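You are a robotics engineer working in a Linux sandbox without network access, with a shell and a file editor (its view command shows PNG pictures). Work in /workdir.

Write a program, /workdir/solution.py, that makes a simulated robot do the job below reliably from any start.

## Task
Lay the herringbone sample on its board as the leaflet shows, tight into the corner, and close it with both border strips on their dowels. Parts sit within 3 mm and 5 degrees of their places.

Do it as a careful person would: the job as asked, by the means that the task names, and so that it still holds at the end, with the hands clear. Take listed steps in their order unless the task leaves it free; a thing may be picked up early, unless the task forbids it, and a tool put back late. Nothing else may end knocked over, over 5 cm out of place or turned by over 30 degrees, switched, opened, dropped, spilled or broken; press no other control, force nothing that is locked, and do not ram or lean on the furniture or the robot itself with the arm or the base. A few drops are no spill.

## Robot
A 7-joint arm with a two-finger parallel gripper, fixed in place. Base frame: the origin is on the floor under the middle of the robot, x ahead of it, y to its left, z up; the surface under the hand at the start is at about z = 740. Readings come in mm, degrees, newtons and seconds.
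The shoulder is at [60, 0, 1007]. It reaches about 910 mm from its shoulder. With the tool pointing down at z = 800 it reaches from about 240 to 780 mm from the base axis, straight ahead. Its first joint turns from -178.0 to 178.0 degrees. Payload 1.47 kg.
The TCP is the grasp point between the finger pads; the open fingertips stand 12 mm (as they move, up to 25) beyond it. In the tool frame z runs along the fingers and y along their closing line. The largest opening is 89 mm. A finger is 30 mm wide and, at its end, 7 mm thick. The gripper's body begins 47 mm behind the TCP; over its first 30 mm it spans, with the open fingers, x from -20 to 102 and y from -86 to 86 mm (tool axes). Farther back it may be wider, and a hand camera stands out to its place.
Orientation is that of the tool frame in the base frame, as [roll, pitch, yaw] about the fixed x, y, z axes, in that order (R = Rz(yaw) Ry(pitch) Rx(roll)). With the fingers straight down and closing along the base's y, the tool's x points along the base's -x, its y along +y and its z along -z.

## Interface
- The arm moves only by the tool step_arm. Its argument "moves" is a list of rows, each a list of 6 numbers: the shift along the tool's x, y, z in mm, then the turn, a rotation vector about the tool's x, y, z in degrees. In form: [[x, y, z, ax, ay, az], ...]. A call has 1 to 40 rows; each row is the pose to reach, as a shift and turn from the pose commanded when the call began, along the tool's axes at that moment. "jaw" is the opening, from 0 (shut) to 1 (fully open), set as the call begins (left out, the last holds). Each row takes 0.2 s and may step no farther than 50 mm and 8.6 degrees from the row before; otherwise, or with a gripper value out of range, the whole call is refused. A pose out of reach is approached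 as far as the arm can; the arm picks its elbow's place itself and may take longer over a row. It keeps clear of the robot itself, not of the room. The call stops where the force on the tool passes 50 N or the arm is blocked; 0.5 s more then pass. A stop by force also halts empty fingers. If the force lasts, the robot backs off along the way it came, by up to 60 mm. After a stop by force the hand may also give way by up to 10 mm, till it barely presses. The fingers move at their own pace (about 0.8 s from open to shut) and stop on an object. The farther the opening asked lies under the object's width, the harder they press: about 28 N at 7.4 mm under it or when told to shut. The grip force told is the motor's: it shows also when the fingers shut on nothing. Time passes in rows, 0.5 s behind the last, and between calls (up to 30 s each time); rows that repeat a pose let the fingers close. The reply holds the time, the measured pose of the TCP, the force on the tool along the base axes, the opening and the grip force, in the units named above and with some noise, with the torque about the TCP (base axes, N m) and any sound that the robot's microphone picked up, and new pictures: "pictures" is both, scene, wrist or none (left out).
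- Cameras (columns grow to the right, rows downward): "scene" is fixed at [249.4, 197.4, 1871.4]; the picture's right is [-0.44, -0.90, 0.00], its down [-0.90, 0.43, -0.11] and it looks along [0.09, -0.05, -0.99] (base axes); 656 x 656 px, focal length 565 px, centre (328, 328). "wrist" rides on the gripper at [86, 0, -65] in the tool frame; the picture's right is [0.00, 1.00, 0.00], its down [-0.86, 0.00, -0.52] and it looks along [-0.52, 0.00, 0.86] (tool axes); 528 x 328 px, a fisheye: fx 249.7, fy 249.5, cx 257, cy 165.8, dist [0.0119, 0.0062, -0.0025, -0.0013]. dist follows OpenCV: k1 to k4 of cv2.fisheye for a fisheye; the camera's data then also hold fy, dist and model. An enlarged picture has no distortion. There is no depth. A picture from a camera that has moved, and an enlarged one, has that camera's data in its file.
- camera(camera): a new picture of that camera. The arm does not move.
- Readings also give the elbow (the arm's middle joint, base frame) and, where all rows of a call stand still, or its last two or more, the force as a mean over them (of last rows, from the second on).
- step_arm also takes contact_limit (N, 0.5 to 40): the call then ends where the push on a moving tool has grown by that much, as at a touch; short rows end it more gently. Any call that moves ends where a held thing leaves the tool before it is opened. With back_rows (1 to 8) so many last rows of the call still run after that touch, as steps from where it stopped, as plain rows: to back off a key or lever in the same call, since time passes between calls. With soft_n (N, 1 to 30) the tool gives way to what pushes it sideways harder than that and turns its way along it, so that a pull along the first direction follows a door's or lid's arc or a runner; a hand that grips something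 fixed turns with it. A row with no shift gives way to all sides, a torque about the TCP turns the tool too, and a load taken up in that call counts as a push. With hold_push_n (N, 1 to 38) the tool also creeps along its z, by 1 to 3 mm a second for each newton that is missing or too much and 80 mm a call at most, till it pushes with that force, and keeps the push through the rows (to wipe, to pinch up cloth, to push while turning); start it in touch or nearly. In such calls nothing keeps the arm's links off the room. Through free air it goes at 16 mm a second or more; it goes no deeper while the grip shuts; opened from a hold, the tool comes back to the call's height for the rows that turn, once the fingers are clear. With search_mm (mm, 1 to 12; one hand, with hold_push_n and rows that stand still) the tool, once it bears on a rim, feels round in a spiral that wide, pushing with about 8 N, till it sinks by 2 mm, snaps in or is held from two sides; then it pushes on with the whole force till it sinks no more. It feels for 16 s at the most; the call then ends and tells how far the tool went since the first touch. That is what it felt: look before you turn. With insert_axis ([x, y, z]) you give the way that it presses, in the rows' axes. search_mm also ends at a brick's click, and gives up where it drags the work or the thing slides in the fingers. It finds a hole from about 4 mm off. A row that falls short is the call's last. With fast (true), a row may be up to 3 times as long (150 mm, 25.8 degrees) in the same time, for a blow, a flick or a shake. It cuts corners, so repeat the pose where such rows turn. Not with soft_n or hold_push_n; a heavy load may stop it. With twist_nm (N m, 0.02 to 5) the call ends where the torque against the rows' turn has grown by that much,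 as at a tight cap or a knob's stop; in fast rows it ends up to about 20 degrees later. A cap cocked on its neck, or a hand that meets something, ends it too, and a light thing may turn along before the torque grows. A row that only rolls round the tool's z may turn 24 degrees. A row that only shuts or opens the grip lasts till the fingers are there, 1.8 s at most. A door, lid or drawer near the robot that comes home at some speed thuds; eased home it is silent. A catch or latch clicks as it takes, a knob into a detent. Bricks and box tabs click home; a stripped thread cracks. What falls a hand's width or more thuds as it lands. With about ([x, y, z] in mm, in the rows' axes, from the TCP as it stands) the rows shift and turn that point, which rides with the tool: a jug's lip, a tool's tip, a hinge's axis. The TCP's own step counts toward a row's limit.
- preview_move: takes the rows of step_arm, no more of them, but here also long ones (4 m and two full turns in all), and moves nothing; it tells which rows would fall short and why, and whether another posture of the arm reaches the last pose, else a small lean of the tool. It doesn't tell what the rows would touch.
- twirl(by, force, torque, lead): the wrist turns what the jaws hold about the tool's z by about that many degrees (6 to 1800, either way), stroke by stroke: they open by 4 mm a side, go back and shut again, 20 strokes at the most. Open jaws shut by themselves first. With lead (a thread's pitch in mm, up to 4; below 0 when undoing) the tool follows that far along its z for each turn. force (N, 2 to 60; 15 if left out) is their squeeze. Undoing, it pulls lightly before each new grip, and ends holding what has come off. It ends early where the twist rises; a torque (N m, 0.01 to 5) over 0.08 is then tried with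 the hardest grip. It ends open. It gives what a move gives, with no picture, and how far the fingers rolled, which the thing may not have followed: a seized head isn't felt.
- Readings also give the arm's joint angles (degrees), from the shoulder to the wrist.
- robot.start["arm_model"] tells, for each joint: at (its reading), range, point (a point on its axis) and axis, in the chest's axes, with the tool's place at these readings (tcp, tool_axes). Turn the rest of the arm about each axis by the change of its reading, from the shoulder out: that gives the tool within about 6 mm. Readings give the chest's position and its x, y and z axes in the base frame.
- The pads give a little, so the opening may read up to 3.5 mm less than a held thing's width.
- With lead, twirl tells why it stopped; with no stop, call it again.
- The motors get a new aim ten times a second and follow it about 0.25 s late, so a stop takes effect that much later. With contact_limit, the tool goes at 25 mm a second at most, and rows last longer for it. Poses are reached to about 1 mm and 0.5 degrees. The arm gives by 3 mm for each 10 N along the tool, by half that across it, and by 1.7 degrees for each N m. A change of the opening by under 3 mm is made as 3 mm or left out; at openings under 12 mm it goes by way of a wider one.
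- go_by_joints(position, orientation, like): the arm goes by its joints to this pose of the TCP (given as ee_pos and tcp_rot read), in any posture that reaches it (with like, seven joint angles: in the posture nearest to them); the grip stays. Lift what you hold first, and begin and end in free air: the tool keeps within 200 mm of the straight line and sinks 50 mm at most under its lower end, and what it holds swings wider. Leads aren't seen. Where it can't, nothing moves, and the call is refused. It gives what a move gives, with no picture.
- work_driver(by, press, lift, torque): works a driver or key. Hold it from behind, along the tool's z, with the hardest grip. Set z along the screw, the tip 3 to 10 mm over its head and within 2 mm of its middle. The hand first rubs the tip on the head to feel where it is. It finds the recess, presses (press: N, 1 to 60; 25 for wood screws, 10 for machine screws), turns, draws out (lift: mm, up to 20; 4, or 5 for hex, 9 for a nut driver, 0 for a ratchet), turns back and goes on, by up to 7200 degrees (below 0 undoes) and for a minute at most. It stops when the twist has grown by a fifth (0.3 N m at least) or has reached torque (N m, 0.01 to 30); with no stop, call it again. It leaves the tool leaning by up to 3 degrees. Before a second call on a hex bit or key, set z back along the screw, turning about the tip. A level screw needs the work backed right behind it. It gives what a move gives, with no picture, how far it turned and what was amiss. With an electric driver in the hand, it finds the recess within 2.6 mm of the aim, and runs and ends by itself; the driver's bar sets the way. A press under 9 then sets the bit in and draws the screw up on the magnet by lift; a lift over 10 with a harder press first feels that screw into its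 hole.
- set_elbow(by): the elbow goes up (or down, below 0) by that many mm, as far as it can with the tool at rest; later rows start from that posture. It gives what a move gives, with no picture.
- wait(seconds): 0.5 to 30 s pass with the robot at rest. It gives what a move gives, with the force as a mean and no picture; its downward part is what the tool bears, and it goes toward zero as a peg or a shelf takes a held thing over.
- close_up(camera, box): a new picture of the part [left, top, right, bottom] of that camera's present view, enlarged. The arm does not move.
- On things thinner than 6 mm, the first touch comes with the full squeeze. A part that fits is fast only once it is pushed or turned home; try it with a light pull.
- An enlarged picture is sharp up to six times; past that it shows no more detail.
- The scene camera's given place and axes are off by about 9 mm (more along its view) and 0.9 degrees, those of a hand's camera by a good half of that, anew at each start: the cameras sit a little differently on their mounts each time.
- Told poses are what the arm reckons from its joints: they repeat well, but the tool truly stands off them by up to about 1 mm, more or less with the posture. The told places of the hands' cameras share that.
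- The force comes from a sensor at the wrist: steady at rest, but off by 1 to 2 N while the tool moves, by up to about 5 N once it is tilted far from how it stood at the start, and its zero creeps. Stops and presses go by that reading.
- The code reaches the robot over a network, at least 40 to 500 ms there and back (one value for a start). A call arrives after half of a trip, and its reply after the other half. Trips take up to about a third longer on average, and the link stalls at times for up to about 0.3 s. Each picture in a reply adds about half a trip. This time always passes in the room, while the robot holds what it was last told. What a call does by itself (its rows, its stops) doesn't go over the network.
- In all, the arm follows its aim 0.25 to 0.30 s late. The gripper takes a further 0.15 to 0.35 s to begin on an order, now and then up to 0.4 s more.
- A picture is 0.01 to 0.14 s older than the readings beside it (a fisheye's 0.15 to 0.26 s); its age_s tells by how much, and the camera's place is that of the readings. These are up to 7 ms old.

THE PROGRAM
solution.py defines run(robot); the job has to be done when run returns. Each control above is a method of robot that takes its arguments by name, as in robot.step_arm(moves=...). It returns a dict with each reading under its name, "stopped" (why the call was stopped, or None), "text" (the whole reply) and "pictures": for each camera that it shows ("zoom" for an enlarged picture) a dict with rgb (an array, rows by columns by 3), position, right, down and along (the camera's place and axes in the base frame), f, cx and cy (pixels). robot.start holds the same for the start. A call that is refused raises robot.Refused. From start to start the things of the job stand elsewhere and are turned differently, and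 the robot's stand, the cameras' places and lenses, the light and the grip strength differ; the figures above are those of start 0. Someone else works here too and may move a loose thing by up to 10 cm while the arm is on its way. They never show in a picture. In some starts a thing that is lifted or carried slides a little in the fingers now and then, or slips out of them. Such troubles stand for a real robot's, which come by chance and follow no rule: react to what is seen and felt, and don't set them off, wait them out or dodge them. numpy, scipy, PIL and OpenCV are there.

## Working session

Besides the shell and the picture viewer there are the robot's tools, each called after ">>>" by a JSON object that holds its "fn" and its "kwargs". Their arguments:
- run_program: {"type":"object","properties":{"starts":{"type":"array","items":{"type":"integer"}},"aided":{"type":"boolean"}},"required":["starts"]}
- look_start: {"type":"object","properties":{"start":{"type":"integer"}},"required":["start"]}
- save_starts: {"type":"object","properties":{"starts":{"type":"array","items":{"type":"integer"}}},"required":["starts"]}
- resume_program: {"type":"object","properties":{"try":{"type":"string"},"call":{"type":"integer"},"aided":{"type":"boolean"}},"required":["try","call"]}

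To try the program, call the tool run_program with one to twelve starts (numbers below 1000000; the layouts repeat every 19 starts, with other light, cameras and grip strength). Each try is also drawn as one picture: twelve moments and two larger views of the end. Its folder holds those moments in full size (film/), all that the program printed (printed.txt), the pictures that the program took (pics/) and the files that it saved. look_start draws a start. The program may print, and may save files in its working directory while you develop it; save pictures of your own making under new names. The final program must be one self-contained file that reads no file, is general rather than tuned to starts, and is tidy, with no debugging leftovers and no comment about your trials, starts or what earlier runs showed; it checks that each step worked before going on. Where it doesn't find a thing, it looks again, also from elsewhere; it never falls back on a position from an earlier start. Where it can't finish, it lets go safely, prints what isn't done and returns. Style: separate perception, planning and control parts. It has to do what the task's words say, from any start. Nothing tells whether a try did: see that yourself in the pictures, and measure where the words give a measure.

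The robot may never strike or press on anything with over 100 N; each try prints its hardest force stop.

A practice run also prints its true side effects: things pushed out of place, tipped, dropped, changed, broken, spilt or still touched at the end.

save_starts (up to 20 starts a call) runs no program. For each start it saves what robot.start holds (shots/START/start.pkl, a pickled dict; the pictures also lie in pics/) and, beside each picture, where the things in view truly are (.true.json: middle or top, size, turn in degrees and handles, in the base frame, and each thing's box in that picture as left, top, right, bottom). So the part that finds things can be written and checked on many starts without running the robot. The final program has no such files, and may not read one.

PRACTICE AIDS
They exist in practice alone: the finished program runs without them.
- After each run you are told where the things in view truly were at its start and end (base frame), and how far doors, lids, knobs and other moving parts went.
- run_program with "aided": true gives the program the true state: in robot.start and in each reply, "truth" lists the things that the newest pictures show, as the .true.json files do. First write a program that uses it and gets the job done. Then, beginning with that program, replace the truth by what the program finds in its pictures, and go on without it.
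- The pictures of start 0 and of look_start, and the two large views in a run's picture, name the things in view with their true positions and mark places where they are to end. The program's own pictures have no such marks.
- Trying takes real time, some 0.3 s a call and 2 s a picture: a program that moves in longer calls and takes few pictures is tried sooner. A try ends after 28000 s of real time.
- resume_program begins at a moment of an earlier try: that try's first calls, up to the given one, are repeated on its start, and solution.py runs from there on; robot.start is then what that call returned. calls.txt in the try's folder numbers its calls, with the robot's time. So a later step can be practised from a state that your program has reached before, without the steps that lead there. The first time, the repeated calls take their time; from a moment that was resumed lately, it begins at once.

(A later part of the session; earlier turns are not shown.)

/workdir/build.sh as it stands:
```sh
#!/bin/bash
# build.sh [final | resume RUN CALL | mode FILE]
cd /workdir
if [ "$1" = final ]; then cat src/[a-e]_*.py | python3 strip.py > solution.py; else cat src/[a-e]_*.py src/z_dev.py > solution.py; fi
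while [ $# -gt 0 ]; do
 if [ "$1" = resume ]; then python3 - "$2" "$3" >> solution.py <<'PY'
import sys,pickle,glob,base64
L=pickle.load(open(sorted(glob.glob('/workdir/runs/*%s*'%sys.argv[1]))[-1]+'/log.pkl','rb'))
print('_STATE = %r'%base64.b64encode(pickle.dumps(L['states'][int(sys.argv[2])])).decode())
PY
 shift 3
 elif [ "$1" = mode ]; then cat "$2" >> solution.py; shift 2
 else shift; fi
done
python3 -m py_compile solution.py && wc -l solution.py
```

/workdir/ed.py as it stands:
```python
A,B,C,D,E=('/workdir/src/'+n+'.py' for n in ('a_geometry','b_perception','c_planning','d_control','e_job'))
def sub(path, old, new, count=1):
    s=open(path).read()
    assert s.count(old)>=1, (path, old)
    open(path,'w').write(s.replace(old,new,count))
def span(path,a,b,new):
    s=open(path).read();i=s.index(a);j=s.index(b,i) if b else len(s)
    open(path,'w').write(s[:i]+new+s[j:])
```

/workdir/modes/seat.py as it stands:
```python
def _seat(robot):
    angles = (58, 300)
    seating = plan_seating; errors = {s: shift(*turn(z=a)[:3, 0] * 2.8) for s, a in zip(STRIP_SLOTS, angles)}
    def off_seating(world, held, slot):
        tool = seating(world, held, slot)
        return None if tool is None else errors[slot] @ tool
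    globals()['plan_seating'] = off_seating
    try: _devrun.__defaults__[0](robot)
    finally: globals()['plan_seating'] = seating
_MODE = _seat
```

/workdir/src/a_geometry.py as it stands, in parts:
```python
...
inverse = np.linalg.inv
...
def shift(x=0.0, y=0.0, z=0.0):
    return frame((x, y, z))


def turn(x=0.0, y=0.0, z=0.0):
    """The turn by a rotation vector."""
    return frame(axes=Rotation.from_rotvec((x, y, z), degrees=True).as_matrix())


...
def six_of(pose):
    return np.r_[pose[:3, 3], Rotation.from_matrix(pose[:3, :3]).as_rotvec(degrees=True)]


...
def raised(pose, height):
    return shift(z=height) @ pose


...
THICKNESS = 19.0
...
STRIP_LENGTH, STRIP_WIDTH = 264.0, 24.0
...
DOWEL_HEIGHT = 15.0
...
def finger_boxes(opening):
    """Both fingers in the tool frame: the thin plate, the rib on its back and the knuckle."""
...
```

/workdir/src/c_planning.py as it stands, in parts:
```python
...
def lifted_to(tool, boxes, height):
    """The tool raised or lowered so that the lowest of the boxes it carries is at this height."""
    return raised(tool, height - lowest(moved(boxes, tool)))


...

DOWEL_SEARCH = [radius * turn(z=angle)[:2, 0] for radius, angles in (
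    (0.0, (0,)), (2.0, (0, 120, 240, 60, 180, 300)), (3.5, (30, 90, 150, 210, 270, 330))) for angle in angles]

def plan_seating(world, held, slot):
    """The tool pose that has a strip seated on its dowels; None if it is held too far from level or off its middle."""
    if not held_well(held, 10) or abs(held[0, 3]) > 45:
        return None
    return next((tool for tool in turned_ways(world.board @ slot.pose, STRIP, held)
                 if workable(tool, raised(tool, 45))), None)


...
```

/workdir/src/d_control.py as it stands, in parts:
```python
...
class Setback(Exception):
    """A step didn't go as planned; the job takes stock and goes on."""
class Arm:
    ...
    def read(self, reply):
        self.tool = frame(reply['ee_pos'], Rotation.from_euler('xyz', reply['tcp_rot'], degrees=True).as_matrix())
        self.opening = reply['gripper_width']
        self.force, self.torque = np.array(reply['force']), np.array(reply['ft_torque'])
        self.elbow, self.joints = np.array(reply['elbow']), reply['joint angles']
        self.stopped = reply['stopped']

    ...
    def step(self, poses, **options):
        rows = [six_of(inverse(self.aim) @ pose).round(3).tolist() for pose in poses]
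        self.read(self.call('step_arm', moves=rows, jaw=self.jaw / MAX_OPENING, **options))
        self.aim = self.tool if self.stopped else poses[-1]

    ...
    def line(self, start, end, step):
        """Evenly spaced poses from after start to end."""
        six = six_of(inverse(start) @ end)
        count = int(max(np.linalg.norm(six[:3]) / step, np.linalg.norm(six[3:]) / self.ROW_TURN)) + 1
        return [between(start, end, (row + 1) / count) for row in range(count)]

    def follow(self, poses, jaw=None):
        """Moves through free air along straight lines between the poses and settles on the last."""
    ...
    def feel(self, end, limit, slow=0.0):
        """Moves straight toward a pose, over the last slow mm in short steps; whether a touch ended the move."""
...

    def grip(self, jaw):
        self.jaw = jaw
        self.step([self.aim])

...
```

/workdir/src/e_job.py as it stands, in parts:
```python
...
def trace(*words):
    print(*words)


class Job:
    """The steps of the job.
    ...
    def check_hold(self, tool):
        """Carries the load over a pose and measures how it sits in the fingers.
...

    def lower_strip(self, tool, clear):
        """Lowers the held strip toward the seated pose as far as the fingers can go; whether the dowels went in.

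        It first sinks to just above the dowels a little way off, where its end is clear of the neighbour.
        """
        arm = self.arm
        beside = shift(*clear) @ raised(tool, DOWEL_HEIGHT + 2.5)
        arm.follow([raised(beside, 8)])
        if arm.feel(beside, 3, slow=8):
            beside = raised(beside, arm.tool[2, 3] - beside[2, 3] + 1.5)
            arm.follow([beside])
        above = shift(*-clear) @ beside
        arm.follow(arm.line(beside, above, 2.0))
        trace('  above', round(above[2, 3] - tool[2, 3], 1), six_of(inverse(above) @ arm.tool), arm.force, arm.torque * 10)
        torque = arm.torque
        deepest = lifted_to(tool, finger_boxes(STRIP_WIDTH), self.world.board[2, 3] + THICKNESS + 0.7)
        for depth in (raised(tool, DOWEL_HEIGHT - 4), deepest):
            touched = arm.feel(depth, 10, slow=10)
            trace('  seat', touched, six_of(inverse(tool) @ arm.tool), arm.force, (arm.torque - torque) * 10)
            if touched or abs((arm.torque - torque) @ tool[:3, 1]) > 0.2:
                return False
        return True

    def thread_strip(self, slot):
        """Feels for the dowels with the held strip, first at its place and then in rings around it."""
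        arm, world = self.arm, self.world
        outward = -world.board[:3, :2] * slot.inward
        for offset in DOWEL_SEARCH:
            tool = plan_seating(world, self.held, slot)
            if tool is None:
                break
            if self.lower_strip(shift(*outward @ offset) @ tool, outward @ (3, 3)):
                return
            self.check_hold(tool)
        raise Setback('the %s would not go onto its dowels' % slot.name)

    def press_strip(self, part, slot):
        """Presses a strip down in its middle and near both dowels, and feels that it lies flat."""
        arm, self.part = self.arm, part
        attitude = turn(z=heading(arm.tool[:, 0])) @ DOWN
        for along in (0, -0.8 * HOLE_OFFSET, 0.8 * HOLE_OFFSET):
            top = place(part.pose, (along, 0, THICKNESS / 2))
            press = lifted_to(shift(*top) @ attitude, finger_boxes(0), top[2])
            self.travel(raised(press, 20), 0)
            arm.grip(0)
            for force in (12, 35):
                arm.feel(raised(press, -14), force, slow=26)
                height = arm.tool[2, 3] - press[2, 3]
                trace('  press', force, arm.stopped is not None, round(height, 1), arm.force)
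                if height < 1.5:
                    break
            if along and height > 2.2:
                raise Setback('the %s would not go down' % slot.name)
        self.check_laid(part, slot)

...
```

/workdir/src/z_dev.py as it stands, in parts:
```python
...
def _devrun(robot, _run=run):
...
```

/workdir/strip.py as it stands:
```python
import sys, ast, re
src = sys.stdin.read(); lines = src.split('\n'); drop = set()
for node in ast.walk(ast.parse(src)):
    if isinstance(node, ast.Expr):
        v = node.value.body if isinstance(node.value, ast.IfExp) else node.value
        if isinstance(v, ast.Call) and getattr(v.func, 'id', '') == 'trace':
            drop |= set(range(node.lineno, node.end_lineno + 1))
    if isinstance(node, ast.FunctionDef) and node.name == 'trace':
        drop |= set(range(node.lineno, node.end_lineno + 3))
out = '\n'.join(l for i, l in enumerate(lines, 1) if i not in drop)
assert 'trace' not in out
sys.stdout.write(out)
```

>>> {"fn": "resume_program", "kwargs": {"try": "024_start5", "call": 746, "aided": true}}

```text
start 5: the program ran to its end; ended at 1615 s after 155 calls; force stops 0; side effects: none; picture: runs/025_start5/film.png
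truly, at the start (base frame, mm): long oak block middle [298.0, 355.0, 749.0], turned -107.0 degrees; square walnut block middle [315.0, -215.0, 749.0], turned 144.0 degrees; long walnut block middle [290.0, -432.0, 749.0], turned -89.0 degrees; long oak block middle [393.0, 410.0, 749.0], turned -109.0 degrees; square oak block middle [690.0, 221.0, 749.0], turned 22.0 degrees; short walnut block middle [312.0, -312.0, 749.0], turned -84.0 degrees; long walnut block middle [384.0, -457.0, 749.0], turned -84.0 degrees; long oak block middle [442.0, 254.0, 749.0], turned -92.0 degrees; short oak block middle [380.0, 249.0, 749.0], turned -78.0 degrees; long walnut block middle [466.0, -299.0, 749.0], turned 64.0 degrees; long walnut block middle [528.0, -481.0, 749.0], turned -83.0 degrees; long oak block middle [499.0, 424.0, 749.0], turned 101.0 degrees; short walnut block middle [382.0, -313.0, 749.0], turned -90.0 degrees; short oak block middle [301.0, 165.0, 749.0], turned 6.0 degrees; square walnut block middle [638.0, -158.0, 749.0], turned 172.0 degrees; square oak block middle [503.0, 228.0, 749.0], turned 4.0 degrees
truly, at the end (base frame, mm): long oak block middle [516.0, 1.0, 761.0], turned -90.0 degrees; square walnut block middle [556.0, -39.0, 761.0], turned 90.0 degrees; long walnut block middle [476.0, 81.0, 761.0], turned 0.0 degrees; long oak block middle [556.0, 41.0, 761.0], turned -90.0 degrees; square oak block middle [357.0, -118.0, 761.0], turned -90.0 degrees; short walnut block middle [536.0, -78.0, 761.0], turned 0.0 degrees; long walnut block middle [437.0, 41.0, 761.0], turned 0.0 degrees; long oak block middle [476.0, -39.0, 761.0], turned 90.0 degrees; short oak block middle [397.0, -98.0, 761.0], turned 90.0 degrees; long walnut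 block middle [516.0, -118.0, 761.0], turned 180.0 degrees; long walnut block middle [397.0, 1.0, 761.0], turned 0.0 degrees; long oak block middle [436.0, -79.0, 761.0], turned -90.0 degrees; short walnut block middle [377.0, -38.0, 761.0], turned 0.0 degrees; short oak block middle [357.0, 61.0, 761.0], turned 90.0 degrees; square walnut block middle [357.0, -78.0, 761.0], turned -180.0 degrees; square oak block middle [397.0, 81.0, 761.0], turned 90.0 degrees
The sample is laid and closed with both border strips.
calls 155 cpu 4
```

```bash
cd /workdir; cut -c1-150 runs/025_start5/trace.txt | grep -v "press"; sed -i 's/angles = (58, 300)/angles = (341, 111)/' modes/seat.py; ./build.sh resume 024_start8 761 mode modes/seat.py
```

```text
[0] near border strip 1
[6]   inspect []
[6]   pick border strip 19.0 [560.4 320.1 749.5   0.    0.   32.5] cost 0.0 [602.   32.6 776.6  -0.1  -0.    0. ]
[8]   sight border strip [-0.9 -0.5 -0.1] 1.0
[14]   hold [ 1.1  0.   0.7  0.  -0.   0. ] 0.93 23.9
[18]   above 17.5 [ 2.3 -0.2 -0.3 -0.3  0.2 -0.3] [ -4.6 -16.5   1.2] [-2.3  0.8  4.3]
[19]   seat True [  0.9  -0.7 -15.6   0.1   0.3   0. ] [-0.2  0.5 -1. ] [ 2.  -0.9 -4.3]
[22]   hold [ 1.4 -0.2  1.1  0.   0.   0.2] 0.91 23.9
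[26]   above 17.5 [ 2.5  0.1  0.1  0.   0.3 -0.2] [ -5.7 -17.3   0.3] [-4.   0.8  5.4]
[27]   seat True [  0.4  -0.9 -14.6   0.    0.4   0.1] [-0.6 -0.4 -0.8] [ 3.6 -1.3 -5.2]
[30]   hold [ 1.9 -0.1  0.5  0.   0.  -0.1] 0.95 23.9
[33]   above 17.5 [ 0.4  0.   0.  -0.1  0.4 -0. ] [-3.  -2.8  0. ] [ 0.  -0.1  0.5]
[34]   seat True [  0.6  -0.1 -16.6  -0.1   0.2  -0.1] [-0.2  0.3 -0.6] [-0.6 -0.6 -0.5]
[37]   hold [-0.2  0.2  0.3 -0.   0.  -0.1] 0.96 23.9
[40]   above 17.5 [ 0.1  0.5 -0.5  0.  -0.  -0.2] [-0.8  0.3 -1.4] [-0.2 -0.9 -0.3]
[41]   seat True [  0.2   0.3 -17.9   0.1  -0.   -0.2] [-1.   0.2 -0.4] [-0.8  0.4 -0.3]
[44]   hold [ 0.2 -0.1  0.8  0.   0.  -0.1] 0.94 23.9
[47]   above 17.5 [ 0.8  0.  -0.2 -0.1  0.1 -0. ] [-1.1 -2.5 -0.5] [ 0.  -0.6  0.6]
[48]   seat True [  0.6  -0.4 -16.5  -0.3   0.4   0.1] [-0.8 -0.5 -1.4] [-0.4 -0.2 -0.2]
[51]   hold [-0.3 -0.2 -0.3  0.   0.  -0. ] 0.92 23.9
[55]   above 17.5 [ 2.2  1.   0.2 -0.2  0.3  0. ] [ -6.1 -14.8  -0.7] [-4.8  0.8  1.2]
[56]   seat True [  2.1   0.9 -17.1  -0.2   0.3   0.1] [-1.2  0.2 -0.1] [ 3.5 -1.4 -1.8]
[59]   hold [ 0.5 -0.  -0.9  0.   0.   0.1] 0.94 23.9
[62]   above 17.5 [-0.1  0.4 -0.2 -0.1 -0.1 -0. ] [-0.7  0.2 -0.7] [ 1.1 -0.9  0.2]
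[63]   seat True [ -0.1   0.2 -17.5  -0.1  -0.1  -0. ] [-0.8  0.  -0.7] [-0.3 -0.3 -0.1]
[66]   hold [-0.4  0.1  1.3 -0.   0.  -0. ] 0.93 23.9
[70]   above 19.4 [ 0.5  0.5 -0.2 -0.   0.3 -0.3] [-2.1 -4.2 -1. ] [-1.2 -1.1  1.2]
[71]   seat False [  0.5  -0.5 -11.6   0.1   0.5  -0. ] [-0.3 -3.9 -0.3] [-1.3  0.  -1.6]
[72]   seat False [  0.5  -0.5 -11.6   0.1   0.4  -0. ] [-0.3 -3.8 -0.2] [-1.6  0.1 -1.7]
[88]   laid near border strip [0.1 0.  0. ] -0.008534505212551835 0.91
[88] right border strip 1
[97]   inspect [(12, array([-0.5, -0.3]), 1.0), (9, array([-0.4, -0.1]), 1.0)]
[97]   pick border strip 19.0 [ 650.1 -419.5  749.5    0.     0.    94.5] cost 6.0 [727.4 -35.7 776.2 -49.8  -0.   -6. ]
[100]   sight border strip [ 1.4 -0.4 -0.3] 0.95
[106]   hold [-1.7  1.4  1.3 -0.2 -0.  -0. ] 0.87 23.9
[108]   hold [ 0.2 -0.8 -0.1  0.1 -0.   0.1] 0.89 23.9
[111]   above 17.5 [ 0.6 -0.1 -0.8  0.  -0.  -0.1] [-0.4  0.  -1.8] [ 0.2 -1.   0. ]
[112]   seat True [  2.   -0.2 -17.    0.   -0.   -0.1] [-0.2  0.2 -1.4] [-0.1  0.2  0.1]
[115]   hold [-4.7 -0.2  0.   0.  -0.  -0. ] 0.88 23.9
[118]   above 17.5 [ 0.7 -0.3  0.4 -0.  -0.   0.2] [-0.6  0.2 -1.2] [-0.2 -1.6 -0.1]
[119]   seat True [  2.1  -0.4 -16.4   0.    0.4   0.3] [-0.5  0.6 -0.8] [-0.1  0.4 -0.2]
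[122]   hold [ 4.7  0.2  0.1 -0.  -0.  -0.1] 0.86 23.9
[125]   above 17.5 [ 0.5 -0.2  0.1  0.1  0.2  0.4] [-0.7  0.3 -1.2] [-0.2 -1.2  0. ]
[126]   seat True [  2.   -0.3 -17.    0.1   0.2  -0.1] [-0.5  0.4  0.2] [-0.2  2.   0. ]
[129]   hold [ 0.  -0.1  0.5  0.  -0.   0.1] 0.91 23.9
[132]   above 17.5 [0.5 0.1 0.4 0.1 0.2 0. ] [-0.4  0.3 -1.6] [-0.2 -1.   0. ]
[133]   seat False [  0.9  -0.3 -11.2   0.1   0.2   0.1] [-0.3  0.3 -1.5] [-0.1  0.   0. ]
[134]   seat False [  0.9  -0.3 -11.3   0.1   0.2   0. ] [-0.6  0.2 -1.4] [ 0.  -0.3  0. ]
[150]   laid right border strip [-0.6  0.1  0. ] -0.004128556516150184 0.85
[155]   inspect []
[155] The sample is laid and closed with both border strips.
2063 solution.py
```

>>> {"fn": "resume_program", "kwargs": {"try": "024_start8", "call": 761, "aided": true}}

```text
start 8: the program ran to its end; ended at 1816 s after 323 calls; force stops 0; side effects: none; picture: runs/026_start8/film.png
truly, at the start (base frame, mm): long oak block middle [339.0, 398.0, 749.0], turned -82.0 degrees; square walnut block middle [544.0, -589.0, 749.0], turned -26.0 degrees; long walnut block middle [336.0, -568.0, 749.0], turned -68.0 degrees; long oak block middle [414.0, 293.0, 749.0], turned -84.0 degrees; square oak block middle [333.0, 142.0, 749.0], turned 105.0 degrees; short walnut block middle [437.0, -306.0, 749.0], turned -103.0 degrees; long walnut block middle [426.0, -441.0, 749.0], turned -76.0 degrees; long oak block middle [501.0, 435.0, 749.0], turned 23.0 degrees; short oak block middle [526.0, 160.0, 749.0], turned 54.0 degrees; long walnut block middle [509.0, -410.0, 749.0], turned -93.0 degrees; long walnut block middle [586.0, -435.0, 749.0], turned -92.0 degrees; long oak block middle [549.0, 311.0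, 749.0], turned -83.0 degrees; short walnut block middle [583.0, -281.0, 749.0], turned -71.0 degrees; short oak block middle [424.0, 135.0, 749.0], turned 87.0 degrees; square walnut block middle [732.0, -344.0, 749.0], turned 42.0 degrees; square oak block middle [646.0, 108.0, 749.0], turned -32.0 degrees
truly, at the end (base frame, mm): long oak block middle [566.0, -49.0, 761.0], turned 90.0 degrees; square walnut block middle [407.0, -128.0, 761.0], turned 180.0 degrees; long walnut block middle [526.0, 31.0, 761.0], turned 0.0 degrees; long oak block middle [526.0, -89.0, 761.0], turned -90.0 degrees; square oak block middle [407.0, -168.0, 761.0], turned 89.0 degrees; short walnut block middle [427.0, -88.0, 761.0], turned 0.0 degrees; long walnut block middle [487.0, -9.0, 761.0], turned 0.0 degrees; long oak block middle [606.0, -9.0, 761.0], turned 90.0 degrees; short oak block middle [447.0, -148.0, 761.0], turned -90.0 degrees; long walnut block middle [447.0, -49.0, 761.0], turned 0.0 degrees; long walnut block middle [566.0, -168.0, 761.0], turned 0.0 degrees; long oak block middle [486.0, -129.0, 761.0], turned 90.0 degrees; short walnut block middle [586.0, -128.0, 761.0], turned 0.0 degrees; short oak block middle [407.0, 11.0, 761.0], turned 90.0 degrees; square walnut block middle [606.0, -89.0, 761.0], turned 180.0 degrees; square oak block middle [447.0, 31.0, 761.0], turned -90.0 degrees
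Taking stock again: the near border strip would not go onto its dowels.
Taking stock again: the arm was stopped (stopped in row 6: the held thing left the tool; the commanded pose is now the measured one).
The sample is laid and closed with both border strips.
calls 323 cpu 21
```

```bash
cd /workdir; cut -c1-150 runs/026_start8/trace.txt | grep -v "press" | head -120
```

```text
[0] near border strip 1
[6]   inspect [(10, array([-0. , -0.4]), 1.0)]
[6]   pick border strip 19.0 [644.5 290.1 749.5   0.    0.  101.3] cost 0.0 [654.7  27.1 776.6  74.2  -0.    0. ]
[8]   sight border strip [0.6 0.  0. ] 0.96
[16]   hold [ 0.  -0.7  0.4  0.1 -0.   0. ] 0.93 23.9
[19]   above 17.5 [ 0.2  0.7 -0.8 -0.1 -0.2 -0.2] [-0.1 -0.1 -0.3] [-0.3 -0.1 -0.2]
[20]   seat True [  0.2  -0.  -16.2  -0.1  -0.1   0.1] [-0.1  0.1 -0.3] [-0.1  0.6  0.2]
[23]   hold [ 0.4 -0.1  0.4  0.  -0.   0. ] 0.94 23.9
[26]   above 17.5 [ 0.3 -0.  -0.6 -0.2  0.  -0. ] [ 0.   0.  -0.5] [-0.4  0.2 -0.3]
[27]   seat True [  0.3   0.2 -15.2  -0.4  -0.1  -0. ] [ 0.   0.3 -0.2] [ 0.   0.2 -0.1]
[30]   hold [-0.1  0.2 -0.  -0.  -0.  -0. ] 0.91 23.9
[33]   above 17.5 [ 0.   0.6  0.8 -0.1  0.1 -0. ] [-2.  -1.  -0.4] [-0.4  0.9 -0.6]
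[34]   seat True [  0.2   0.5 -16.3  -0.2  -0.1  -0. ] [-1.1 -0.1 -0.5] [-0.2  0.  -0.2]
[37]   hold [-0.5 -0.  -0.2 -0.  -0.   0. ] 0.91 23.9
[40]   above 17.5 [-0.   0.7  0.4 -0.3  0.  -0. ] [-1.7  0.1 -0.8] [-0.5  1.  -0.2]
[41]   seat True [  0.5   0.9 -16.2  -0.2   0.   -0. ] [-1.6  0.2  0.3] [-0.1  0.   0.1]
[44]   hold [ 1.4 -0.2  0.6  0.   0.  -0.1] 0.89 23.9
[47]   above 17.5 [ 0.5 -0.4  0.4 -0.1 -0.2 -0.1] [ 0.2  0.  -0.5] [-0.5  0.5 -0.2]
[48]   seat True [  0.7  -0.9 -16.8  -0.1  -0.1   0. ] [-0.2  0.2  0.6] [-1.1  0.1 -0.3]
[51]   hold [-0.9  0.1 -0.3 -0.  -0.   0. ] 0.93 23.9
[54]   above 17.5 [-0.   1.7  0.5 -0.2  0.1  0. ] [-2.5 -1.  -0.5] [-0.9  1.4 -1.1]
[55]   seat True [ -0.2   1.5 -16.4  -0.6   0.    0. ] [-2.7 -0.3  0.4] [1.2 0.1 0.9]
[58]   hold [ 0.2  0.1 -0.2 -0.  -0.  -0. ] 0.95 23.9
[61]   above 17.5 [ 0.6 -0.3  0.4  0.1  0.2 -0.1] [ 0.3 -0.3 -0.8] [-0.8  0.7 -0.2]
[62]   seat True [  0.4  -0.8 -16.   -0.    0.1  -0.1] [ 0.1 -0.2 -0.1] [ 0.6 -0.1  0. ]
[65]   hold [-0.4  0.   0.2 -0.   0.   0.1] 0.91 23.9
[68]   above 17.5 [-0.2 -0.3  0.3  0.1 -0.2 -0.2] [ 0.6  0.  -0.7] [-0.5  1.1 -0.2]
[69]   seat True [  0.3  -0.8 -16.5  -0.   -0.2  -0.1] [ 0.4 -0.2  0.3] [-1.1  0.  -0.1]
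[72]   hold [-0.1 -0.2 -0.2  0.  -0.  -0.1] 0.91 23.9
[75]   above 17.5 [ 0.1  0.1  0.4 -0.  -0.1  0.1] [ 0.4  0.  -0.7] [-0.5  0.8 -0.2]
[76]   seat True [ -0.8  -0.1 -16.1  -0.   -0.2  -0. ] [ 0.4  0.2 -0.9] [-0.3  0.   0. ]
[79]   hold [ 0.3 -0.   0.3  0.  -0.   0.1] 0.92 23.9
[83]   above 21.0 [ 0.3  0.   0.3  0.3  0.  -0. ] [ 0.2  0.2 -0.7] [-0.8  0.5 -0.2]
[84]   seat True [  0.3  -0.5 -19.5   0.3  -0.1  -0. ] [0.2 0.4 0.1] [0.5 0.3 0.2]
[87]   hold [-0.1 -0.  -0.4 -0.  -0.  -0. ] 0.94 23.9
[91]   above 20.5 [ 0.8  0.   0.3  0.3  0.  -0.2] [ 0.4  0.4 -0.7] [-1.1  0.8 -0.2]
[92]   seat True [  0.1  -0.8 -19.    0.6   0.   -0.2] [ 0.6  0.2 -0.2] [ 0.  -0.1  0.2]
[95]   hold [-0.3  0.   0.7  0.   0.   0. ] 0.94 23.9
[98]   above 17.5 [ 1.7  0.4  0.  -0.   0.1 -0.2] [-1.7 -4.8  0. ] [-1.2  1.1  0.8]
[99]   seat True [  1.7  -0.1 -16.7  -0.1   0.1  -0. ] [-1.2 -3.  -0.2] [ 0.2  0.3 -0.6]
[102]   hold [ 0.5 -0.  -0.2  0.   0.  -0. ] 0.94 23.9
[105]   above 17.5 [ 0.5 -0.3 -0.4 -0.  -0.1 -0.1] [ 0.4 -0.5 -0.6] [-0.5  0.5 -0.4]
[106]   seat True [  0.6  -0.6 -15.    0.1   0.1   0. ] [ 0.  -0.2  0.1] [0.2 0.  0.4]
[109]   hold [-0.2  0.3  0.2 -0.   0.   0. ] 0.92 23.9
[109] Taking stock again: the near border strip would not go onto its dowels.
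[123]   search around [ 460.7 -380.4  759. ] missing []
[123] near border strip 2
[129]   inspect [(10, array([-0. , -0.1]), 1.0)]
[129]   pick border strip 19.0 [ 460.5 -379.9  749.5    0.     0.   136.4] cost 0.0 [560.  -43.5 776.6  -0.1  -0.   -0. ]
[132]   sight border strip [0.  0.4 0. ] 0.96
[139]   hold [-1.1  0.5  0.5 -0.1  0.  -0.1] 0.95 23.9
[142]   above 17.5 [ 0.1 -0.  -0.8 -0.   0.  -0. ] [-0.8  0.  -0.8] [-0.8  1.1 -0.9]
[143]   seat True [  0.5  -0.1 -16.3  -0.    0.   -0. ] [-0.2  0.   0. ] [-0.3 -0.2  0.2]
[146]   hold [ 0.3  0.3 -0.1 -0.   0.   0. ] 0.92 23.9
[149]   above 17.5 [ 0.  -0.4  0.6  0.1  0.   0.1] [ 0.5  0.2 -0.7] [-0.7  0.9 -0.2]
[150]   seat True [  0.1   0.6 -14.6   0.1   0.    0.1] [-0.1  0.3 -0.6] [ 0.  -0.2 -0.3]
[153]   hold [ 0.2  0.   0.2 -0.   0.   0. ] 0.92 23.9
[156]   above 17.5 [ 0.2  0.8 -0.1 -0.3  0.1  0. ] [-2.3 -0.9 -1. ] [-0.7  1.6 -0.4]
[157]   seat True [  0.1   0.9 -16.2  -0.4   0.1   0. ] [-1.2  0.2  0.3] [-0.1 -0.7 -0.1]
[160]   hold [ 0.1 -0.2 -0.   0.   0.   0. ] 0.93 23.9
[163]   above 17.5 [ 0.4  0.4  0.6 -0.2  0.1  0. ] [-2.3 -0.6 -0.8] [-0.8  1.2 -0.7]
[164]   seat True [  0.5   0.7 -16.1  -0.4   0.1   0. ] [-0.8  0.2 -0.2] [ 0.4 -0.3  0.5]
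[167]   hold [-0.1 -0.1  0.2  0.   0.  -0.1] 0.9 23.9
[170]   above 17.5 [-0.3 -0.4  0.2 -0.   0.  -0.1] [ 0.1  0.1 -0.6] [-0.6  0.4 -0.2]
[171]   seat True [ -0.1  -0.6 -16.5  -0.    0.   -0.1] [ 0.4  0.2 -0.4] [-0.1  0.3  0. ]
[174]   hold [-0.1 -0.2  0.4  0.   0.   0.1] 0.9 23.9
[177]   above 17.5 [ 0.1  1.2  0.5 -0.4  0.1 -0. ] [-2.4 -0.8 -1.3] [-1.1  1.5  0.2]
[178]   seat True [  0.1   1.2 -16.4  -0.4   0.   -0. ] [-3.2  0.   0.7] [-1.2  0.2 -0.7]
[181]   hold [ 0.3  0.7 -0.5 -0.1  0.  -0. ] 0.92 23.9
[184]   above 17.5 [ 0.5 -0.6 -0.2  0.2 -0.3  0.1] [ 0.1 -1.1 -0.3] [-0.4  0.8  0.2]
[185]   seat True [  0.3   0.8 -15.7   0.1  -0.2   0.1] [-0.1 -0.2  0.2] [-1.3  0.1 -0.8]
[188]   hold [-0.2  0.   0.   0.   0.  -0. ] 0.94 23.9
[191]   above 17.5 [ 0.5  0.   0.5  0.1 -0.3 -0.1] [ 0.2  0.1 -0.8] [-0.5  0.5 -0.1]
[192]   seat True [  0.9  -0.5 -15.8   0.1  -0.3  -0.1] [ 0.3  0.2 -1. ] [-0.2  0.2  0. ]
[195]   hold [-0.3 -0.1  0.1  0.   0.  -0. ] 0.93 23.9
[198]   above 17.5 [ 0.   0.  -0.1 -0.1 -0.2  0. ] [-0.5 -0.1 -1. ] [-0.7  0.9  0. ]
[199]   seat True [  0.2   0.1 -16.1  -0.1  -0.2   0. ] [ 0.3  0.2 -0.5] [-0.2 -0.3 -0.1]
[202]   hold [ 0.2 -0.2 -0.   0.   0.  -0. ] 0.95 23.9
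[206]   above 20.9 [ 0.2 -0.3  0.3 -0.1 -0.1  0. ] [ 0.2  0.2 -0.9] [-0.8  0.5 -0.1]
[207]   seat True [  0.4  -1.1 -19.3  -0.1  -0.1   0. ] [ 0.4  0.2 -0.3] [0.3 0.  0. ]
[210]   hold [0.  0.1 0.1 0.  0.  0. ] 0.95 23.9
[214]   above 20.8 [ 0.1 -0.6  0.3 -0.2 -0.1  0. ] [ 0.3  0.4 -0.8] [-1.   0.7 -0.2]
[215]   seat True [  0.2  -1.1 -19.4   0.1  -0.1   0. ] [ 0.2  0.3 -0.3] [-0.2 -0.4  0.2]
[218]   hold [-0.2 -0.2 -0.1  0.   0.  -0. ] 0.93 23.9
[222]   above 17.5 [ 2.2  0.4  0.  -0.2  0.3 -0.2] [ -3.8 -12.8   0.4] [-4.3  1.9  3.8]
[223]   seat True [  2.2   0.  -16.2   0.1   0.2   0.2] [-0.2  0.1 -0.2] [ 4.1 -1.4 -3.5]
[226]   hold [ 0.1  0.2  0.5 -0.  -0.   0.2] 0.96 23.9
[229]   above 17.5 [ 0.6  0.2 -0.1  0.2 -0.2 -0.1] [ 0.1 -0.3 -1.1] [-1.1  0.7  0. ]
[230]   seat False [  0.8  -0.5 -11.2   0.2  -0.1  -0.1] [ 0.2 -0.3 -0.4] [-0.2  0.  -0.1]
[231]   seat False [ 0.6 -0.4 -8.8  0.2 -0.1 -0.1] [ 0.2 -0.2 -0.9] [-0.1  0.  -0.2]
[247]   laid near border strip [0.3 0.2 0. ] 0.005776705038783803 0.93
[247] right border strip 1
[255]   inspect [(12, array([-0.9,  0.1]), 1.0), (10, array([-0.3, -0.7]), 1.0)]
[255]   pick border strip 19.0 [ 645.9 -412.9  749.5    0.     0.    91.4] cost 6.0 [720.  -35.5 776.2 -53.1  -0.   -6. ]
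[257]   sight border strip [0.8 0.4 0.2] 0.97
[262] Taking stock again: the arm was stopped (stopped in row 6: the held thing left the tool; the commanded pose is now the measured one).
[271]   search around [ 591.9 -303.1  759. ] missing ['border strip']
[271]     candidate border strip 19.0 2.93 0.84 [ 614.8 -340.3  754.7    3.6    0.7  116.5]
[271]     candidate border strip 19.0 2.72 0.65 [ 614.2 -341.4  749.5    0.     0.   117.1]
[271]     candidate border strip 19.0 2.93 0.84 [ 614.8 -340.3  754.7    3.6    0.7  116.5]
[271]     candidate border strip 19.0 2.72 0.65 [ 614.2 -341.4  749.5    0.     0.   117.1]
[271]     candidate border strip 24.0 2.36 0.64 [ 614.9 -340.1  754.3   12.3   14.4  115.9]
[271]     candidate border strip 24.0 2.36 0.64 [ 614.8 -340.1  754.3   12.3   14.5  115.9]
[271]   search 2.93 ('border strip', 19.0, array([ 614.8, -340.3,  754.7,    3.6,    0.7,  116.5]))
[271] right border strip 2
[271]   pick border strip 19.0 [ 614.8 -340.3  754.7    3.6    0.7  116.5] cost 0.0 [659.1 -31.9 781.4 -31.7  -2.1   2.2]
[273]   sight border strip [1.6 0.4 0.1] 0.9
[279]   hold [-1.6  0.6  1.8 -0.2  0.  -0.1] 0.88 24.3
[281]   hold [-0.2  0.1 -0.4 -0.1  0.  -0. ] 0.9 24.3
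[285]   above 19.6 [ 0.6  0.2 -0.3 -0.1  0.4 -0. ] [ 0.6  0.3 -0.9] [-0.8  1.  -0.2]
[286]   seat True [  0.5   0.4 -19.3  -0.1   0.2  -0. ] [0.6 0.3 0.2] [0.  0.8 0.1]
[289]   hold [ 0.1 -0.  -0.1 -0.1  0.   0.2] 0.89 24.3
[293]   above 17.5 [-0.3  1.9 -0.7 -0.2 -0.1  0.5] [ 1.7 -5.2 -0.9] [-2.9  0.8 -4.4]
[294]   seat True [  0.5   1.7 -16.   -0.2   0.1   0.4] [ 0.4 -0.4 -0.1] [ 1.8 -0.1  3.6]
[297]   hold [ 0.2 -0.3  0.4  0.   0.  -0.3] 0.88 24.3
[300]   above 17.5 [ 1.   0.6 -0.3 -0.3  0.2  0.3] [ 2.4 -1.1 -0.3] [-0.9  0.7 -0.8]
[301]   seat False [  2.1   1.  -13.   -0.3   0.5   0.1] [ 4.  -1.6  1.5] [-0.6 -1.6 -1.2]
[302]   seat False [  1.8   1.  -11.8  -0.2   0.5   0.1] [ 4.4 -0.9  1.3] [-0.6 -1.5 -1.2]
[318]   laid right border strip [-0.6  0.6  0. ] 0.007666925593667884 0.85
[323]   inspect []
```

```bash
cd /workdir; cat > modes/spiral.py <<'E'
def _spiral(robot):
    class Done(Exception): pass
    def thread(job, slot):
        arm, world = job.arm, job.world
        outward = -world.board[:3, :2] * slot.inward
        for radius in (2.0, 3.5):
            for angle in range(0, 360, 60):
                tool = plan_seating(world, job.held, slot)
                if tool is None: raise Done
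                err = radius * turn(z=angle)[:2, 0]
                t = shift(*outward @ err) @ tool
                ok = job.lower_strip(t, outward @ (3, 3))
                if not ok:
                    r = robot.step_arm(moves=[[0] * 6] * 2, hold_push_n=9, search_mm=5, insert_axis=(arm.aim[:3, :3].T @ (0, 0, -1)).tolist())
                    arm.read(r); arm.aim = arm.tool
                    trace('  TEXT', r['stopped'], '|', r['text'][:330].replace('\n', ' / '))
                d = arm.tool[:3, 3] - tool[:3, 3]
                trace('RESULT', err, ok, d @ outward, round(d[2], 1), arm.force, arm.torque * 10)
                job.check_hold(tool)
        raise Done
    old = Job.thread_strip; Job.thread_strip = thread
    try: _devrun.__defaults__[0](robot)
    except Done: pass
    finally: Job.thread_strip = old
_MODE = _spiral
E
./build.sh resume 024_start8 761 mode modes/spiral.py
```

```text
2078 solution.py
```

>>> {"fn": "resume_program", "kwargs": {"try": "024_start8", "call": 761, "aided": true}}

```text
start 8: the program ran to its end; ended at 1536 s after 118 calls; force stops 0; side effects: hb strip1 is still touched; picture: runs/027_start8/film.png
truly, at the start (base frame, mm): long oak block middle [339.0, 398.0, 749.0], turned -82.0 degrees; square walnut block middle [544.0, -589.0, 749.0], turned -26.0 degrees; long walnut block middle [336.0, -568.0, 749.0], turned -68.0 degrees; long oak block middle [414.0, 293.0, 749.0], turned -84.0 degrees; square oak block middle [333.0, 142.0, 749.0], turned 105.0 degrees; short walnut block middle [437.0, -306.0, 749.0], turned -103.0 degrees; long walnut block middle [426.0, -441.0, 749.0], turned -76.0 degrees; long oak block middle [501.0, 435.0, 749.0], turned 23.0 degrees; short oak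 block middle [526.0, 160.0, 749.0], turned 54.0 degrees; long walnut block middle [509.0, -410.0, 749.0], turned -93.0 degrees; long walnut block middle [586.0, -435.0, 749.0], turned -92.0 degrees; long oak block middle [549.0, 311.0, 749.0], turned -83.0 degrees; short walnut block middle [583.0, -281.0, 749.0], turned -71.0 degrees; short oak block middle [424.0, 135.0, 749.0], turned 87.0 degrees; square walnut block middle [732.0, -344.0, 749.0], turned 42.0 degrees; square oak block middle [646.0, 108.0, 749.0], turned -32.0 degrees
truly, at the end (base frame, mm): long oak block middle [566.0, -49.0, 761.0], turned 90.0 degrees; square walnut block middle [407.0, -131.0, 761.0], turned 180.0 degrees; long walnut block middle [526.0, 31.0, 761.0], turned 0.0 degrees; long oak block middle [526.0, -89.0, 761.0], turned -90.0 degrees; square oak block middle [407.0, -177.0, 761.0], turned 90.0 degrees; short walnut block middle [427.0, -91.0, 761.0], turned 0.0 degrees; long walnut block middle [487.0, -9.0, 761.0], turned 0.0 degrees; long oak block middle [606.0, -9.0, 761.0], turned 90.0 degrees; short oak block middle [446.0, -151.0, 761.0], turned -90.0 degrees; long walnut block middle [447.0, -50.0, 761.0], turned 0.0 degrees; long walnut block middle [566.0, -168.0, 761.0], turned 0.0 degrees; long oak block middle [486.0, -129.0, 761.0], turned 90.0 degrees; short walnut block middle [586.0, -129.0, 761.0], turned 0.0 degrees; short oak block middle [407.0, 11.0, 761.0], turned 90.0 degrees; square walnut block middle [606.0, -89.0, 761.0], turned -180.0 degrees; square oak block middle [447.0, 31.0, 761.0], turned -90.0 degrees
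calls 118 cpu 4
```

```bash
cd /workdir; cut -c1-480 runs/027_start8/trace.txt | grep -v "press" | head -120
```

```text
[0] near border strip 1
[6]   inspect [(10, array([ 0.1, -0.7]), 1.0)]
[6]   pick border strip 19.0 [644.5 290.1 749.5   0.    0.  101.3] cost 0.0 [654.7  27.1 776.6  74.2  -0.    0. ]
[8]   sight border strip [-0.  -0.1  0. ] 0.95
[16]   hold [ 2.3 -0.8  1.3  0.1  0.   0.1] 0.88 23.9
[18]   hold [-1.5  0.  -1.  -0.  -0.  -0.1] 0.9 23.9
[21]   above 17.5 [ 0.4 -0.6  0.1  0.  -0.2  0.1] [ 0.  -0.2 -0.4] [-0.3  0.1 -0.2]
[22]   seat False [  0.   -1.  -11.6   0.3   0.    0. ] [ 2.7 -0.2  0.8] [-0.3 -0.9  0. ]
[23]   seat False [-0.  -0.9 -8.5  0.3  0.   0. ] [ 3.  -0.1  0.4] [ 0.  -0.8 -0.2]
[23] RESULT [2. 0.] True [ 1. -0.] 8.5 [ 3.  -0.1  0.4] [-0.3 -0.7 -0.4]
[26]   hold [ 0.2  0.   0.3 -0.  -0.  -0.1] 0.91 23.9
[29]   above 17.5 [ 0.   0.2  0.3  0.   0.  -0.1] [ 0.1 -0.2 -0.5] [-0.2  0.4 -0.2]
[30]   seat False [ -0.9  -0.1 -11.6   0.1  -0.1  -0.1] [0.6 2.8 0.2] [-0.1 -0.5 -0.7]
[31]   seat False [-0.7 -0.4 -9.3  0.1 -0.1 -0.1] [0.7 2.8 0.9] [ 0.3 -0.5 -0.7]
[31] RESULT [1.  1.7] True [0.5 1. ] 9.3 [0.7 2.8 0.9] [ 0.1 -0.1 -0.9]
[34]   hold [ 0.9  0.3  0.3 -0.  -0.   0. ] 0.93 23.9
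[37]   above 17.5 [ 0.3  0.1  0.  -0.   0.  -0.2] [-0.1  0.  -0.5] [-0.5  0.  -0.2]
[38]   seat True [ -0.    0.2 -15.4  -0.1   0.   -0.1] [ 0.   0.6 -0.2] [-0.3  0.5 -0.2]
[39]   TEXT stopped in row 2: it sank and bears again, or is held from two sides; the commanded pose is now the measured one | time: 1399.1 / ee_pos: [371.4, -91.1, 795.7] / tcp_rot: [-178.1, 0.2, -89.8] / force: [0.2, 0.7, 0.6] / mean force: [-1.89, 1.15, 6.41] / ft_torque: [-0.08, 0.04, -0.01] / gripper_width: 23.9 / grip_force: 28.0 / joint angles: [29.6, -12.1, -49.9, 159.4, -18.1, 27.9, 85.9] / elbow: [55.0, -49.0, 1301.1] / joints allow a turn about the tool's z of: 
[39] RESULT [-1.   1.7] False [1.1 2. ] 7.4 [0.2 0.7 0.6] [-0.8  0.4 -0.1]
[42]   hold [ 0.4 -0.2 -0.3  0.  -0.  -0.1] 0.88 23.9
[45]   above 17.5 [ 0.8 -0.   0.1  0.1  0.1 -0.3] [-0.9 -2.7 -0.1] [-1.2  0.8  0.8]
[46]   seat True [  1.   -0.4 -16.5  -0.    0.   -0.2] [-0.9 -2.8  0.1] [0.5 0.2 0.1]
[47]   TEXT stopped in row 2: it sank and bears again, or is held from two sides; the commanded pose is now the measured one | time: 1414.4 / ee_pos: [371.7, -89.7, 795.9] / tcp_rot: [-178.9, 0.0, -90.1] / force: [-0.3, 0.2, 0.8] / mean force: [-1.85, -0.76, 6.1] / ft_torque: [-0.06, 0.06, -0.02] / gripper_width: 23.9 / grip_force: 28.3 / joint angles: [27.9, -11.2, -47.2, 158.8, -16.5, 28.8, 85.7] / elbow: [59.0, -44.1, 1301.1] / joints allow a turn about the tool's z of:
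[47] RESULT [-2.  0.] False [1.  1.1] 7.3 [-0.3  0.2  0.8] [-0.6  0.6 -0.2]
[50]   hold [-0.2  0.  -0.4 -0.  -0.   0.2] 0.89 23.9
[54]   above 17.5 [ 2.3  0.4 -0.1 -0.2  0.2  0. ] [ -4.1 -12.4   1. ] [-2.9  2.1  4.6]
[55]   seat True [  2.   -0.  -14.9  -0.1   0.1   0.2] [-0.6 -0.3  1.4] [ 3.3 -0.9 -4. ]
[56]   TEXT stopped in row 2: it sank and bears again, or is held from two sides; the commanded pose is now the measured one | time: 1428.3 / ee_pos: [372.6, -89.8, 796.3] / tcp_rot: [179.8, 0.0, -90.4] / force: [0.2, -0.3, 0.3] / mean force: [-2.55, 0.17, 6.15] / ft_torque: [-0.05, 0.03, 0.01] / gripper_width: 23.9 / grip_force: 27.4 / joint angles: [26.8, -10.0, -45.3, 157.8, -14.3, 30.3, 84.8] / elbow: [63.9, -40.1, 1302.1] / joints allow a turn about the tool's z of: [
[56] RESULT [-1.  -1.7] False [0.  0.9] 7.3 [ 0.2 -0.3  0.3] [-0.5  0.3  0.1]
[59]   hold [-1.5 -0.1  0.8  0.   0.   0. ] 0.88 23.9
[62]   above 17.5 [ 0.5 -0.1 -0.2 -0.   0.2 -0.1] [ 0.1 -2.  -0.7] [-1.4  0.9 -0.1]
[63]   seat False [  0.9  -0.9 -12.2   0.1   0.3   0. ] [ 0.1 -4.   1.2] [-0.6  0.  -0.1]
[64]   seat False [ 0.9 -1.  -9.7  0.2  0.3  0. ] [ 0.2 -4.2  0.7] [-0.4  0.   0.1]
[64] RESULT [ 1.  -1.7] True [-0.1 -0.8] 9.7 [ 0.2 -4.2  0.7] [-1.8  0.9  0. ]
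[67]   hold [ 0.1 -0.1 -0.1  0.  -0.   0.1] 0.89 23.9
[70]   above 17.5 [-0.   0.1  0.5 -0.1 -0.1  0.1] [ 0.4  0.1 -0.9] [-0.7  0.7 -0.2]
[71]   seat True [  0.2  -0.2 -16.3  -0.1  -0.2   0.1] [ 0.3 -0.1 -1.1] [ 0.4  0.  -0.1]
[72]   TEXT stopped in row 2: it sank and bears again, or is held from two sides; the commanded pose is now the measured one | time: 1451.4 / ee_pos: [370.7, -89.0, 798.7] / tcp_rot: [-179.6, -1.6, -90.6] / force: [0.0, 0.9, -0.4] / mean force: [-0.14, 1.71, 5.28] / ft_torque: [-0.06, 0.03, -0.04] / gripper_width: 23.9 / grip_force: 28.2 / joint angles: [24.6, -11.3, -42.8, 158.7, -18.3, 30.1, 88.8] / elbow: [56.9, -41.0, 1302.0] / joints allow a turn about the tool's z of
[72] RESULT [3.5 0. ] False [ 2.1 -1.3] 10.4 [ 0.   0.9 -0.4] [-0.6  0.3 -0.4]
[75]   hold [ 0.2 -0.1  0.4  0.  -0.  -0.2] 0.83 23.9
[79]   above 22.6 [ 0.5 -0.1  0.3 -0.1 -0.1  0.2] [ 0.2  0.  -0.7] [-0.5  0.6 -0.2]
[80]   seat True [  0.1   0.2 -17.6  -0.1  -0.4   0.1] [0.3 0.3 0.5] [1.1 0.1 0.1]
[81]   TEXT stopped in row 2: it sank and bears again, or is held from two sides; the commanded pose is now the measured one | time: 1466.3 / ee_pos: [371.4, -89.6, 796.3] / tcp_rot: [-178.8, -1.7, -89.9] / force: [-0.3, -0.4, 1.6] / mean force: [-0.02, 0.39, 5.62] / ft_torque: [-0.03, 0.05, -0.04] / gripper_width: 23.9 / grip_force: 27.3 / joint angles: [23.2, -10.7, -41.6, 159.3, -17.8, 28.3, 87.5] / elbow: [59.1, -38.1, 1302.0] / joints allow a turn about the tool's z o
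[81] RESULT [1.8 3. ] False [ 1.5 -0.5] 8.4 [-0.3 -0.4  1.6] [-0.3  0.5 -0.4]
[84]   hold [ 1.3  0.2 -0.4 -0.  -0.   0. ] 0.9 23.9
[87]   above 17.5 [-0.5 -0.7  0.5 -0.  -0.  -0. ] [ 0.4  0.2 -0.5] [-0.5  0.7 -0.3]
[88]   seat True [ -0.3  -0.6 -16.5  -0.   -0.2  -0. ] [0.  0.4 0.3] [0.7 0.  0.3]
[89]   TEXT stopped in row 2: it sank and bears again, or is held from two sides; the commanded pose is now the measured one | time: 1482.4 / ee_pos: [371.8, -90.2, 796.1] / tcp_rot: [-179.4, 0.3, -90.1] / force: [0.2, 0.4, 0.3] / mean force: [-1.47, 0.69, 6.58] / ft_torque: [-0.09, 0.05, 0.01] / gripper_width: 23.9 / grip_force: 27.6 / joint angles: [23.1, -10.0, -41.9, 158.5, -12.7, 29.2, 82.9] / elbow: [62.0, -36.9, 1301.9] / joints allow a turn about the tool's z of: [
[89] RESULT [-1.7  3. ] False [0.9 1.4] 7.8 [0.2 0.4 0.3] [-0.9  0.5  0.1]
[92]   hold [ 0.1  0.1  1.1 -0.   0.  -0. ] 0.88 23.9
[95]   above 17.5 [ 0.9  0.7  0.3 -0.1 -0.1 -0. ] [-1.6 -1.7 -0.1] [-2.6  1.4 -0.6]
[96]   seat True [  0.7   0.6 -16.9  -0.3   0.   -0. ] [-0.4 -0.5 -0.5] [ 1.5 -0.6 -0.1]
[97]   TEXT stopped in row 2: it sank and bears again, or is held from two sides; the commanded pose is now the measured one | time: 1497.5 / ee_pos: [372.5, -91.0, 796.2] / tcp_rot: [-179.3, 1.1, -90.0] / force: [-0.4, 0.3, 0.9] / mean force: [-2.4, -1.31, 6.3] / ft_torque: [-0.08, 0.04, -0.03] / gripper_width: 23.9 / grip_force: 28.1 / joint angles: [21.6, -9.6, -40.6, 158.2, -10.2, 29.2, 80.3] / elbow: [64.0, -35.0, 1303.0] / joints allow a turn about the tool's z of: [
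[97] RESULT [-3.5  0. ] False [0.1 2.3] 9.0 [-0.4  0.3  0.9] [-0.8  0.4 -0.3]
[100]   hold [-0.3 -0.4 -0.3  0.1 -0.  -0. ] 0.89 23.9
[104]   above 20.7 [ 0.4  0.3  0.3  0.  -0.6 -0.1] [ 0.1  0.1 -0.6] [-0.6  0.4 -0.2]
[105]   seat True [  0.7  -0.  -17.9   0.   -0.7  -0.2] [ 0.2  0.  -0.7] [0. 0. 0.]
[106]   TEXT stopped in row 2: it sank and bears again, or is held from two sides; the commanded pose is now the measured one | time: 1517.9 / ee_pos: [371.6, -90.3, 796.3] / tcp_rot: [-179.4, 0.5, -90.0] / force: [0.1, 0.1, 1.0] / mean force: [-2.34, 0.49, 6.46] / ft_torque: [-0.07, 0.06, -0.01] / gripper_width: 23.9 / grip_force: 28.2 / joint angles: [19.0, -9.5, -37.6, 158.5, -10.6, 29.0, 81.1] / elbow: [64.0, -33.0, 1303.0] / joints allow a turn about the tool's z of: [
[106] RESULT [-1.8 -3. ] False [1.4 1.3] 8.8 [0.1 0.1 1. ] [-0.7  0.6 -0.1]
[109]   hold [-0.   0.1  1.8 -0.   0.   0. ] 0.87 23.9
[113]   above 20.2 [ 0.6 -0.2  0.4  0.1 -0.4  0.1] [ 0.2 -0.2 -0.6] [-0.1  0.4 -0.1]
[114]   seat True [  0.8  -0.6 -18.6   0.1  -0.4   0.1] [-1.  -0.4  2.6] [-1.9  0.4 -0.5]
[115]   TEXT stopped in row 2: it sank and bears again, or is held from two sides; the commanded pose is now the measured one | time: 1534.0 / ee_pos: [371.5, -89.9, 796.2] / tcp_rot: [-179.3, 0.0, -90.0] / force: [0.4, -0.1, 0.4] / mean force: [-0.5, -0.48, 6.0] / ft_torque: [-0.02, 0.02, 0.04] / gripper_width: 23.9 / grip_force: 27.9 / joint angles: [17.2, -9.4, -35.5, 158.8, -11.0, 28.6, 81.7] / elbow: [63.0, -30.8, 1303.1] / joints allow a turn about the tool's z of: [1
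[115] RESULT [ 1.8 -3. ] False [1.4 0.9] 10.5 [ 0.4 -0.1  0.4] [-0.2  0.2  0.4]
[118]   hold [-1.3  0.2 -0.3 -0.  -0.  -0.1] 0.92 23.9
```

```bash
cd /workdir; for f in runs/02*/trace.txt; do grep -A1 "seat False" $f | grep -B1 -E "hold|TEXT" | grep "seat False" | sed "s|^|$f |" | cut -c1-170; done; echo; grep -h -B1 "seat True" runs/02*/trace.txt | grep -A1 "seat False" | cut -c1-150; grep -h "press 35" runs/02*/trace.txt | head -20
```

```text
runs/024_start5/trace.txt [1167]   seat False [  0.7  -0.7 -12.   -0.1   0.3  -0.1] [-0.4 -3.3  0.7] [-2.9 -0.1  0.2]
```

```bash
cd /workdir; python3 - <<'E'
from ed import *
span(E,"    def lower_strip(self, tool, clear):","    def press_strip(",'''    def lower_strip(self, tool, clear):
        """Lowers the held strip toward the seated pose as far as the fingers can go; whether both dowels went in.

        It first sinks to just above the dowels a little way off, where its end is clear of the neighbour.
        If it then lands on their tops, it feels for them in a spiral.
        """
        arm = self.arm
        beside = shift(*clear) @ raised(tool, DOWEL_HEIGHT + 2.5)
        arm.follow([raised(beside, 8)])
        if arm.feel(beside, 3, slow=8):
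            beside = raised(beside, arm.tool[2, 3] - beside[2, 3] + 1.5)
            arm.follow([beside])
        arm.follow(arm.line(beside, shift(*-clear) @ beside, 2.0))
        trace('  above', round(beside[2, 3] - tool[2, 3], 1), six_of(inverse(arm.aim) @ arm.tool), arm.force, arm.torque * 10)
        torque, threaded = arm.torque, tool[2, 3] + DOWEL_HEIGHT - 1.5
        arm.feel(lifted_to(tool, finger_boxes(STRIP_WIDTH), self.world.board[2, 3] + THICKNESS + 0.7), 10, slow=15)
        trace('  seat', arm.stopped is not None, arm.tool[:3, 3] - tool[:3, 3], arm.force, (arm.torque - torque) * 10)
        if arm.tool[2, 3] > threaded:
            arm.spiral(5, 9)
            trace('  spiral', arm.tool[:3, 3] - tool[:3, 3], arm.force, (arm.torque - torque) * 10, arm.stopped)
        return arm.tool[2, 3] < threaded and abs((arm.torque - torque) @ tool[:3, 1]) < 0.3

    def thread_strip(self, slot):
        """Brings the held strip onto its dowels; after a miss its hold is measured anew."""
        world = self.world
        for _ in range(3):
            tool = plan_seating(world, self.held, slot)
            if tool is None:
                break
            if self.lower_strip(tool, -3 * world.board[:3, :2] @ slot.inward):
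                return
            self.check_hold(tool)
        raise Setback('the %s would not go onto its dowels' % slot.name)

''')
span(C,"DOWEL_SEARCH = ","def plan_seating","")
sub(D,'''    def grip(self, jaw):''','''    def spiral(self, width, force):
        """Presses straight down and feels round in a spiral till the load sinks."""
        self.step([self.aim] * 2, hold_push_n=force, search_mm=width, insert_axis=(-self.aim[2, :3]).tolist())
        self.aim = self.tool

    def grip(self, jaw):''')
E
./build.sh resume 024_start8 761 mode modes/seat.py
```

```text
2062 solution.py
```

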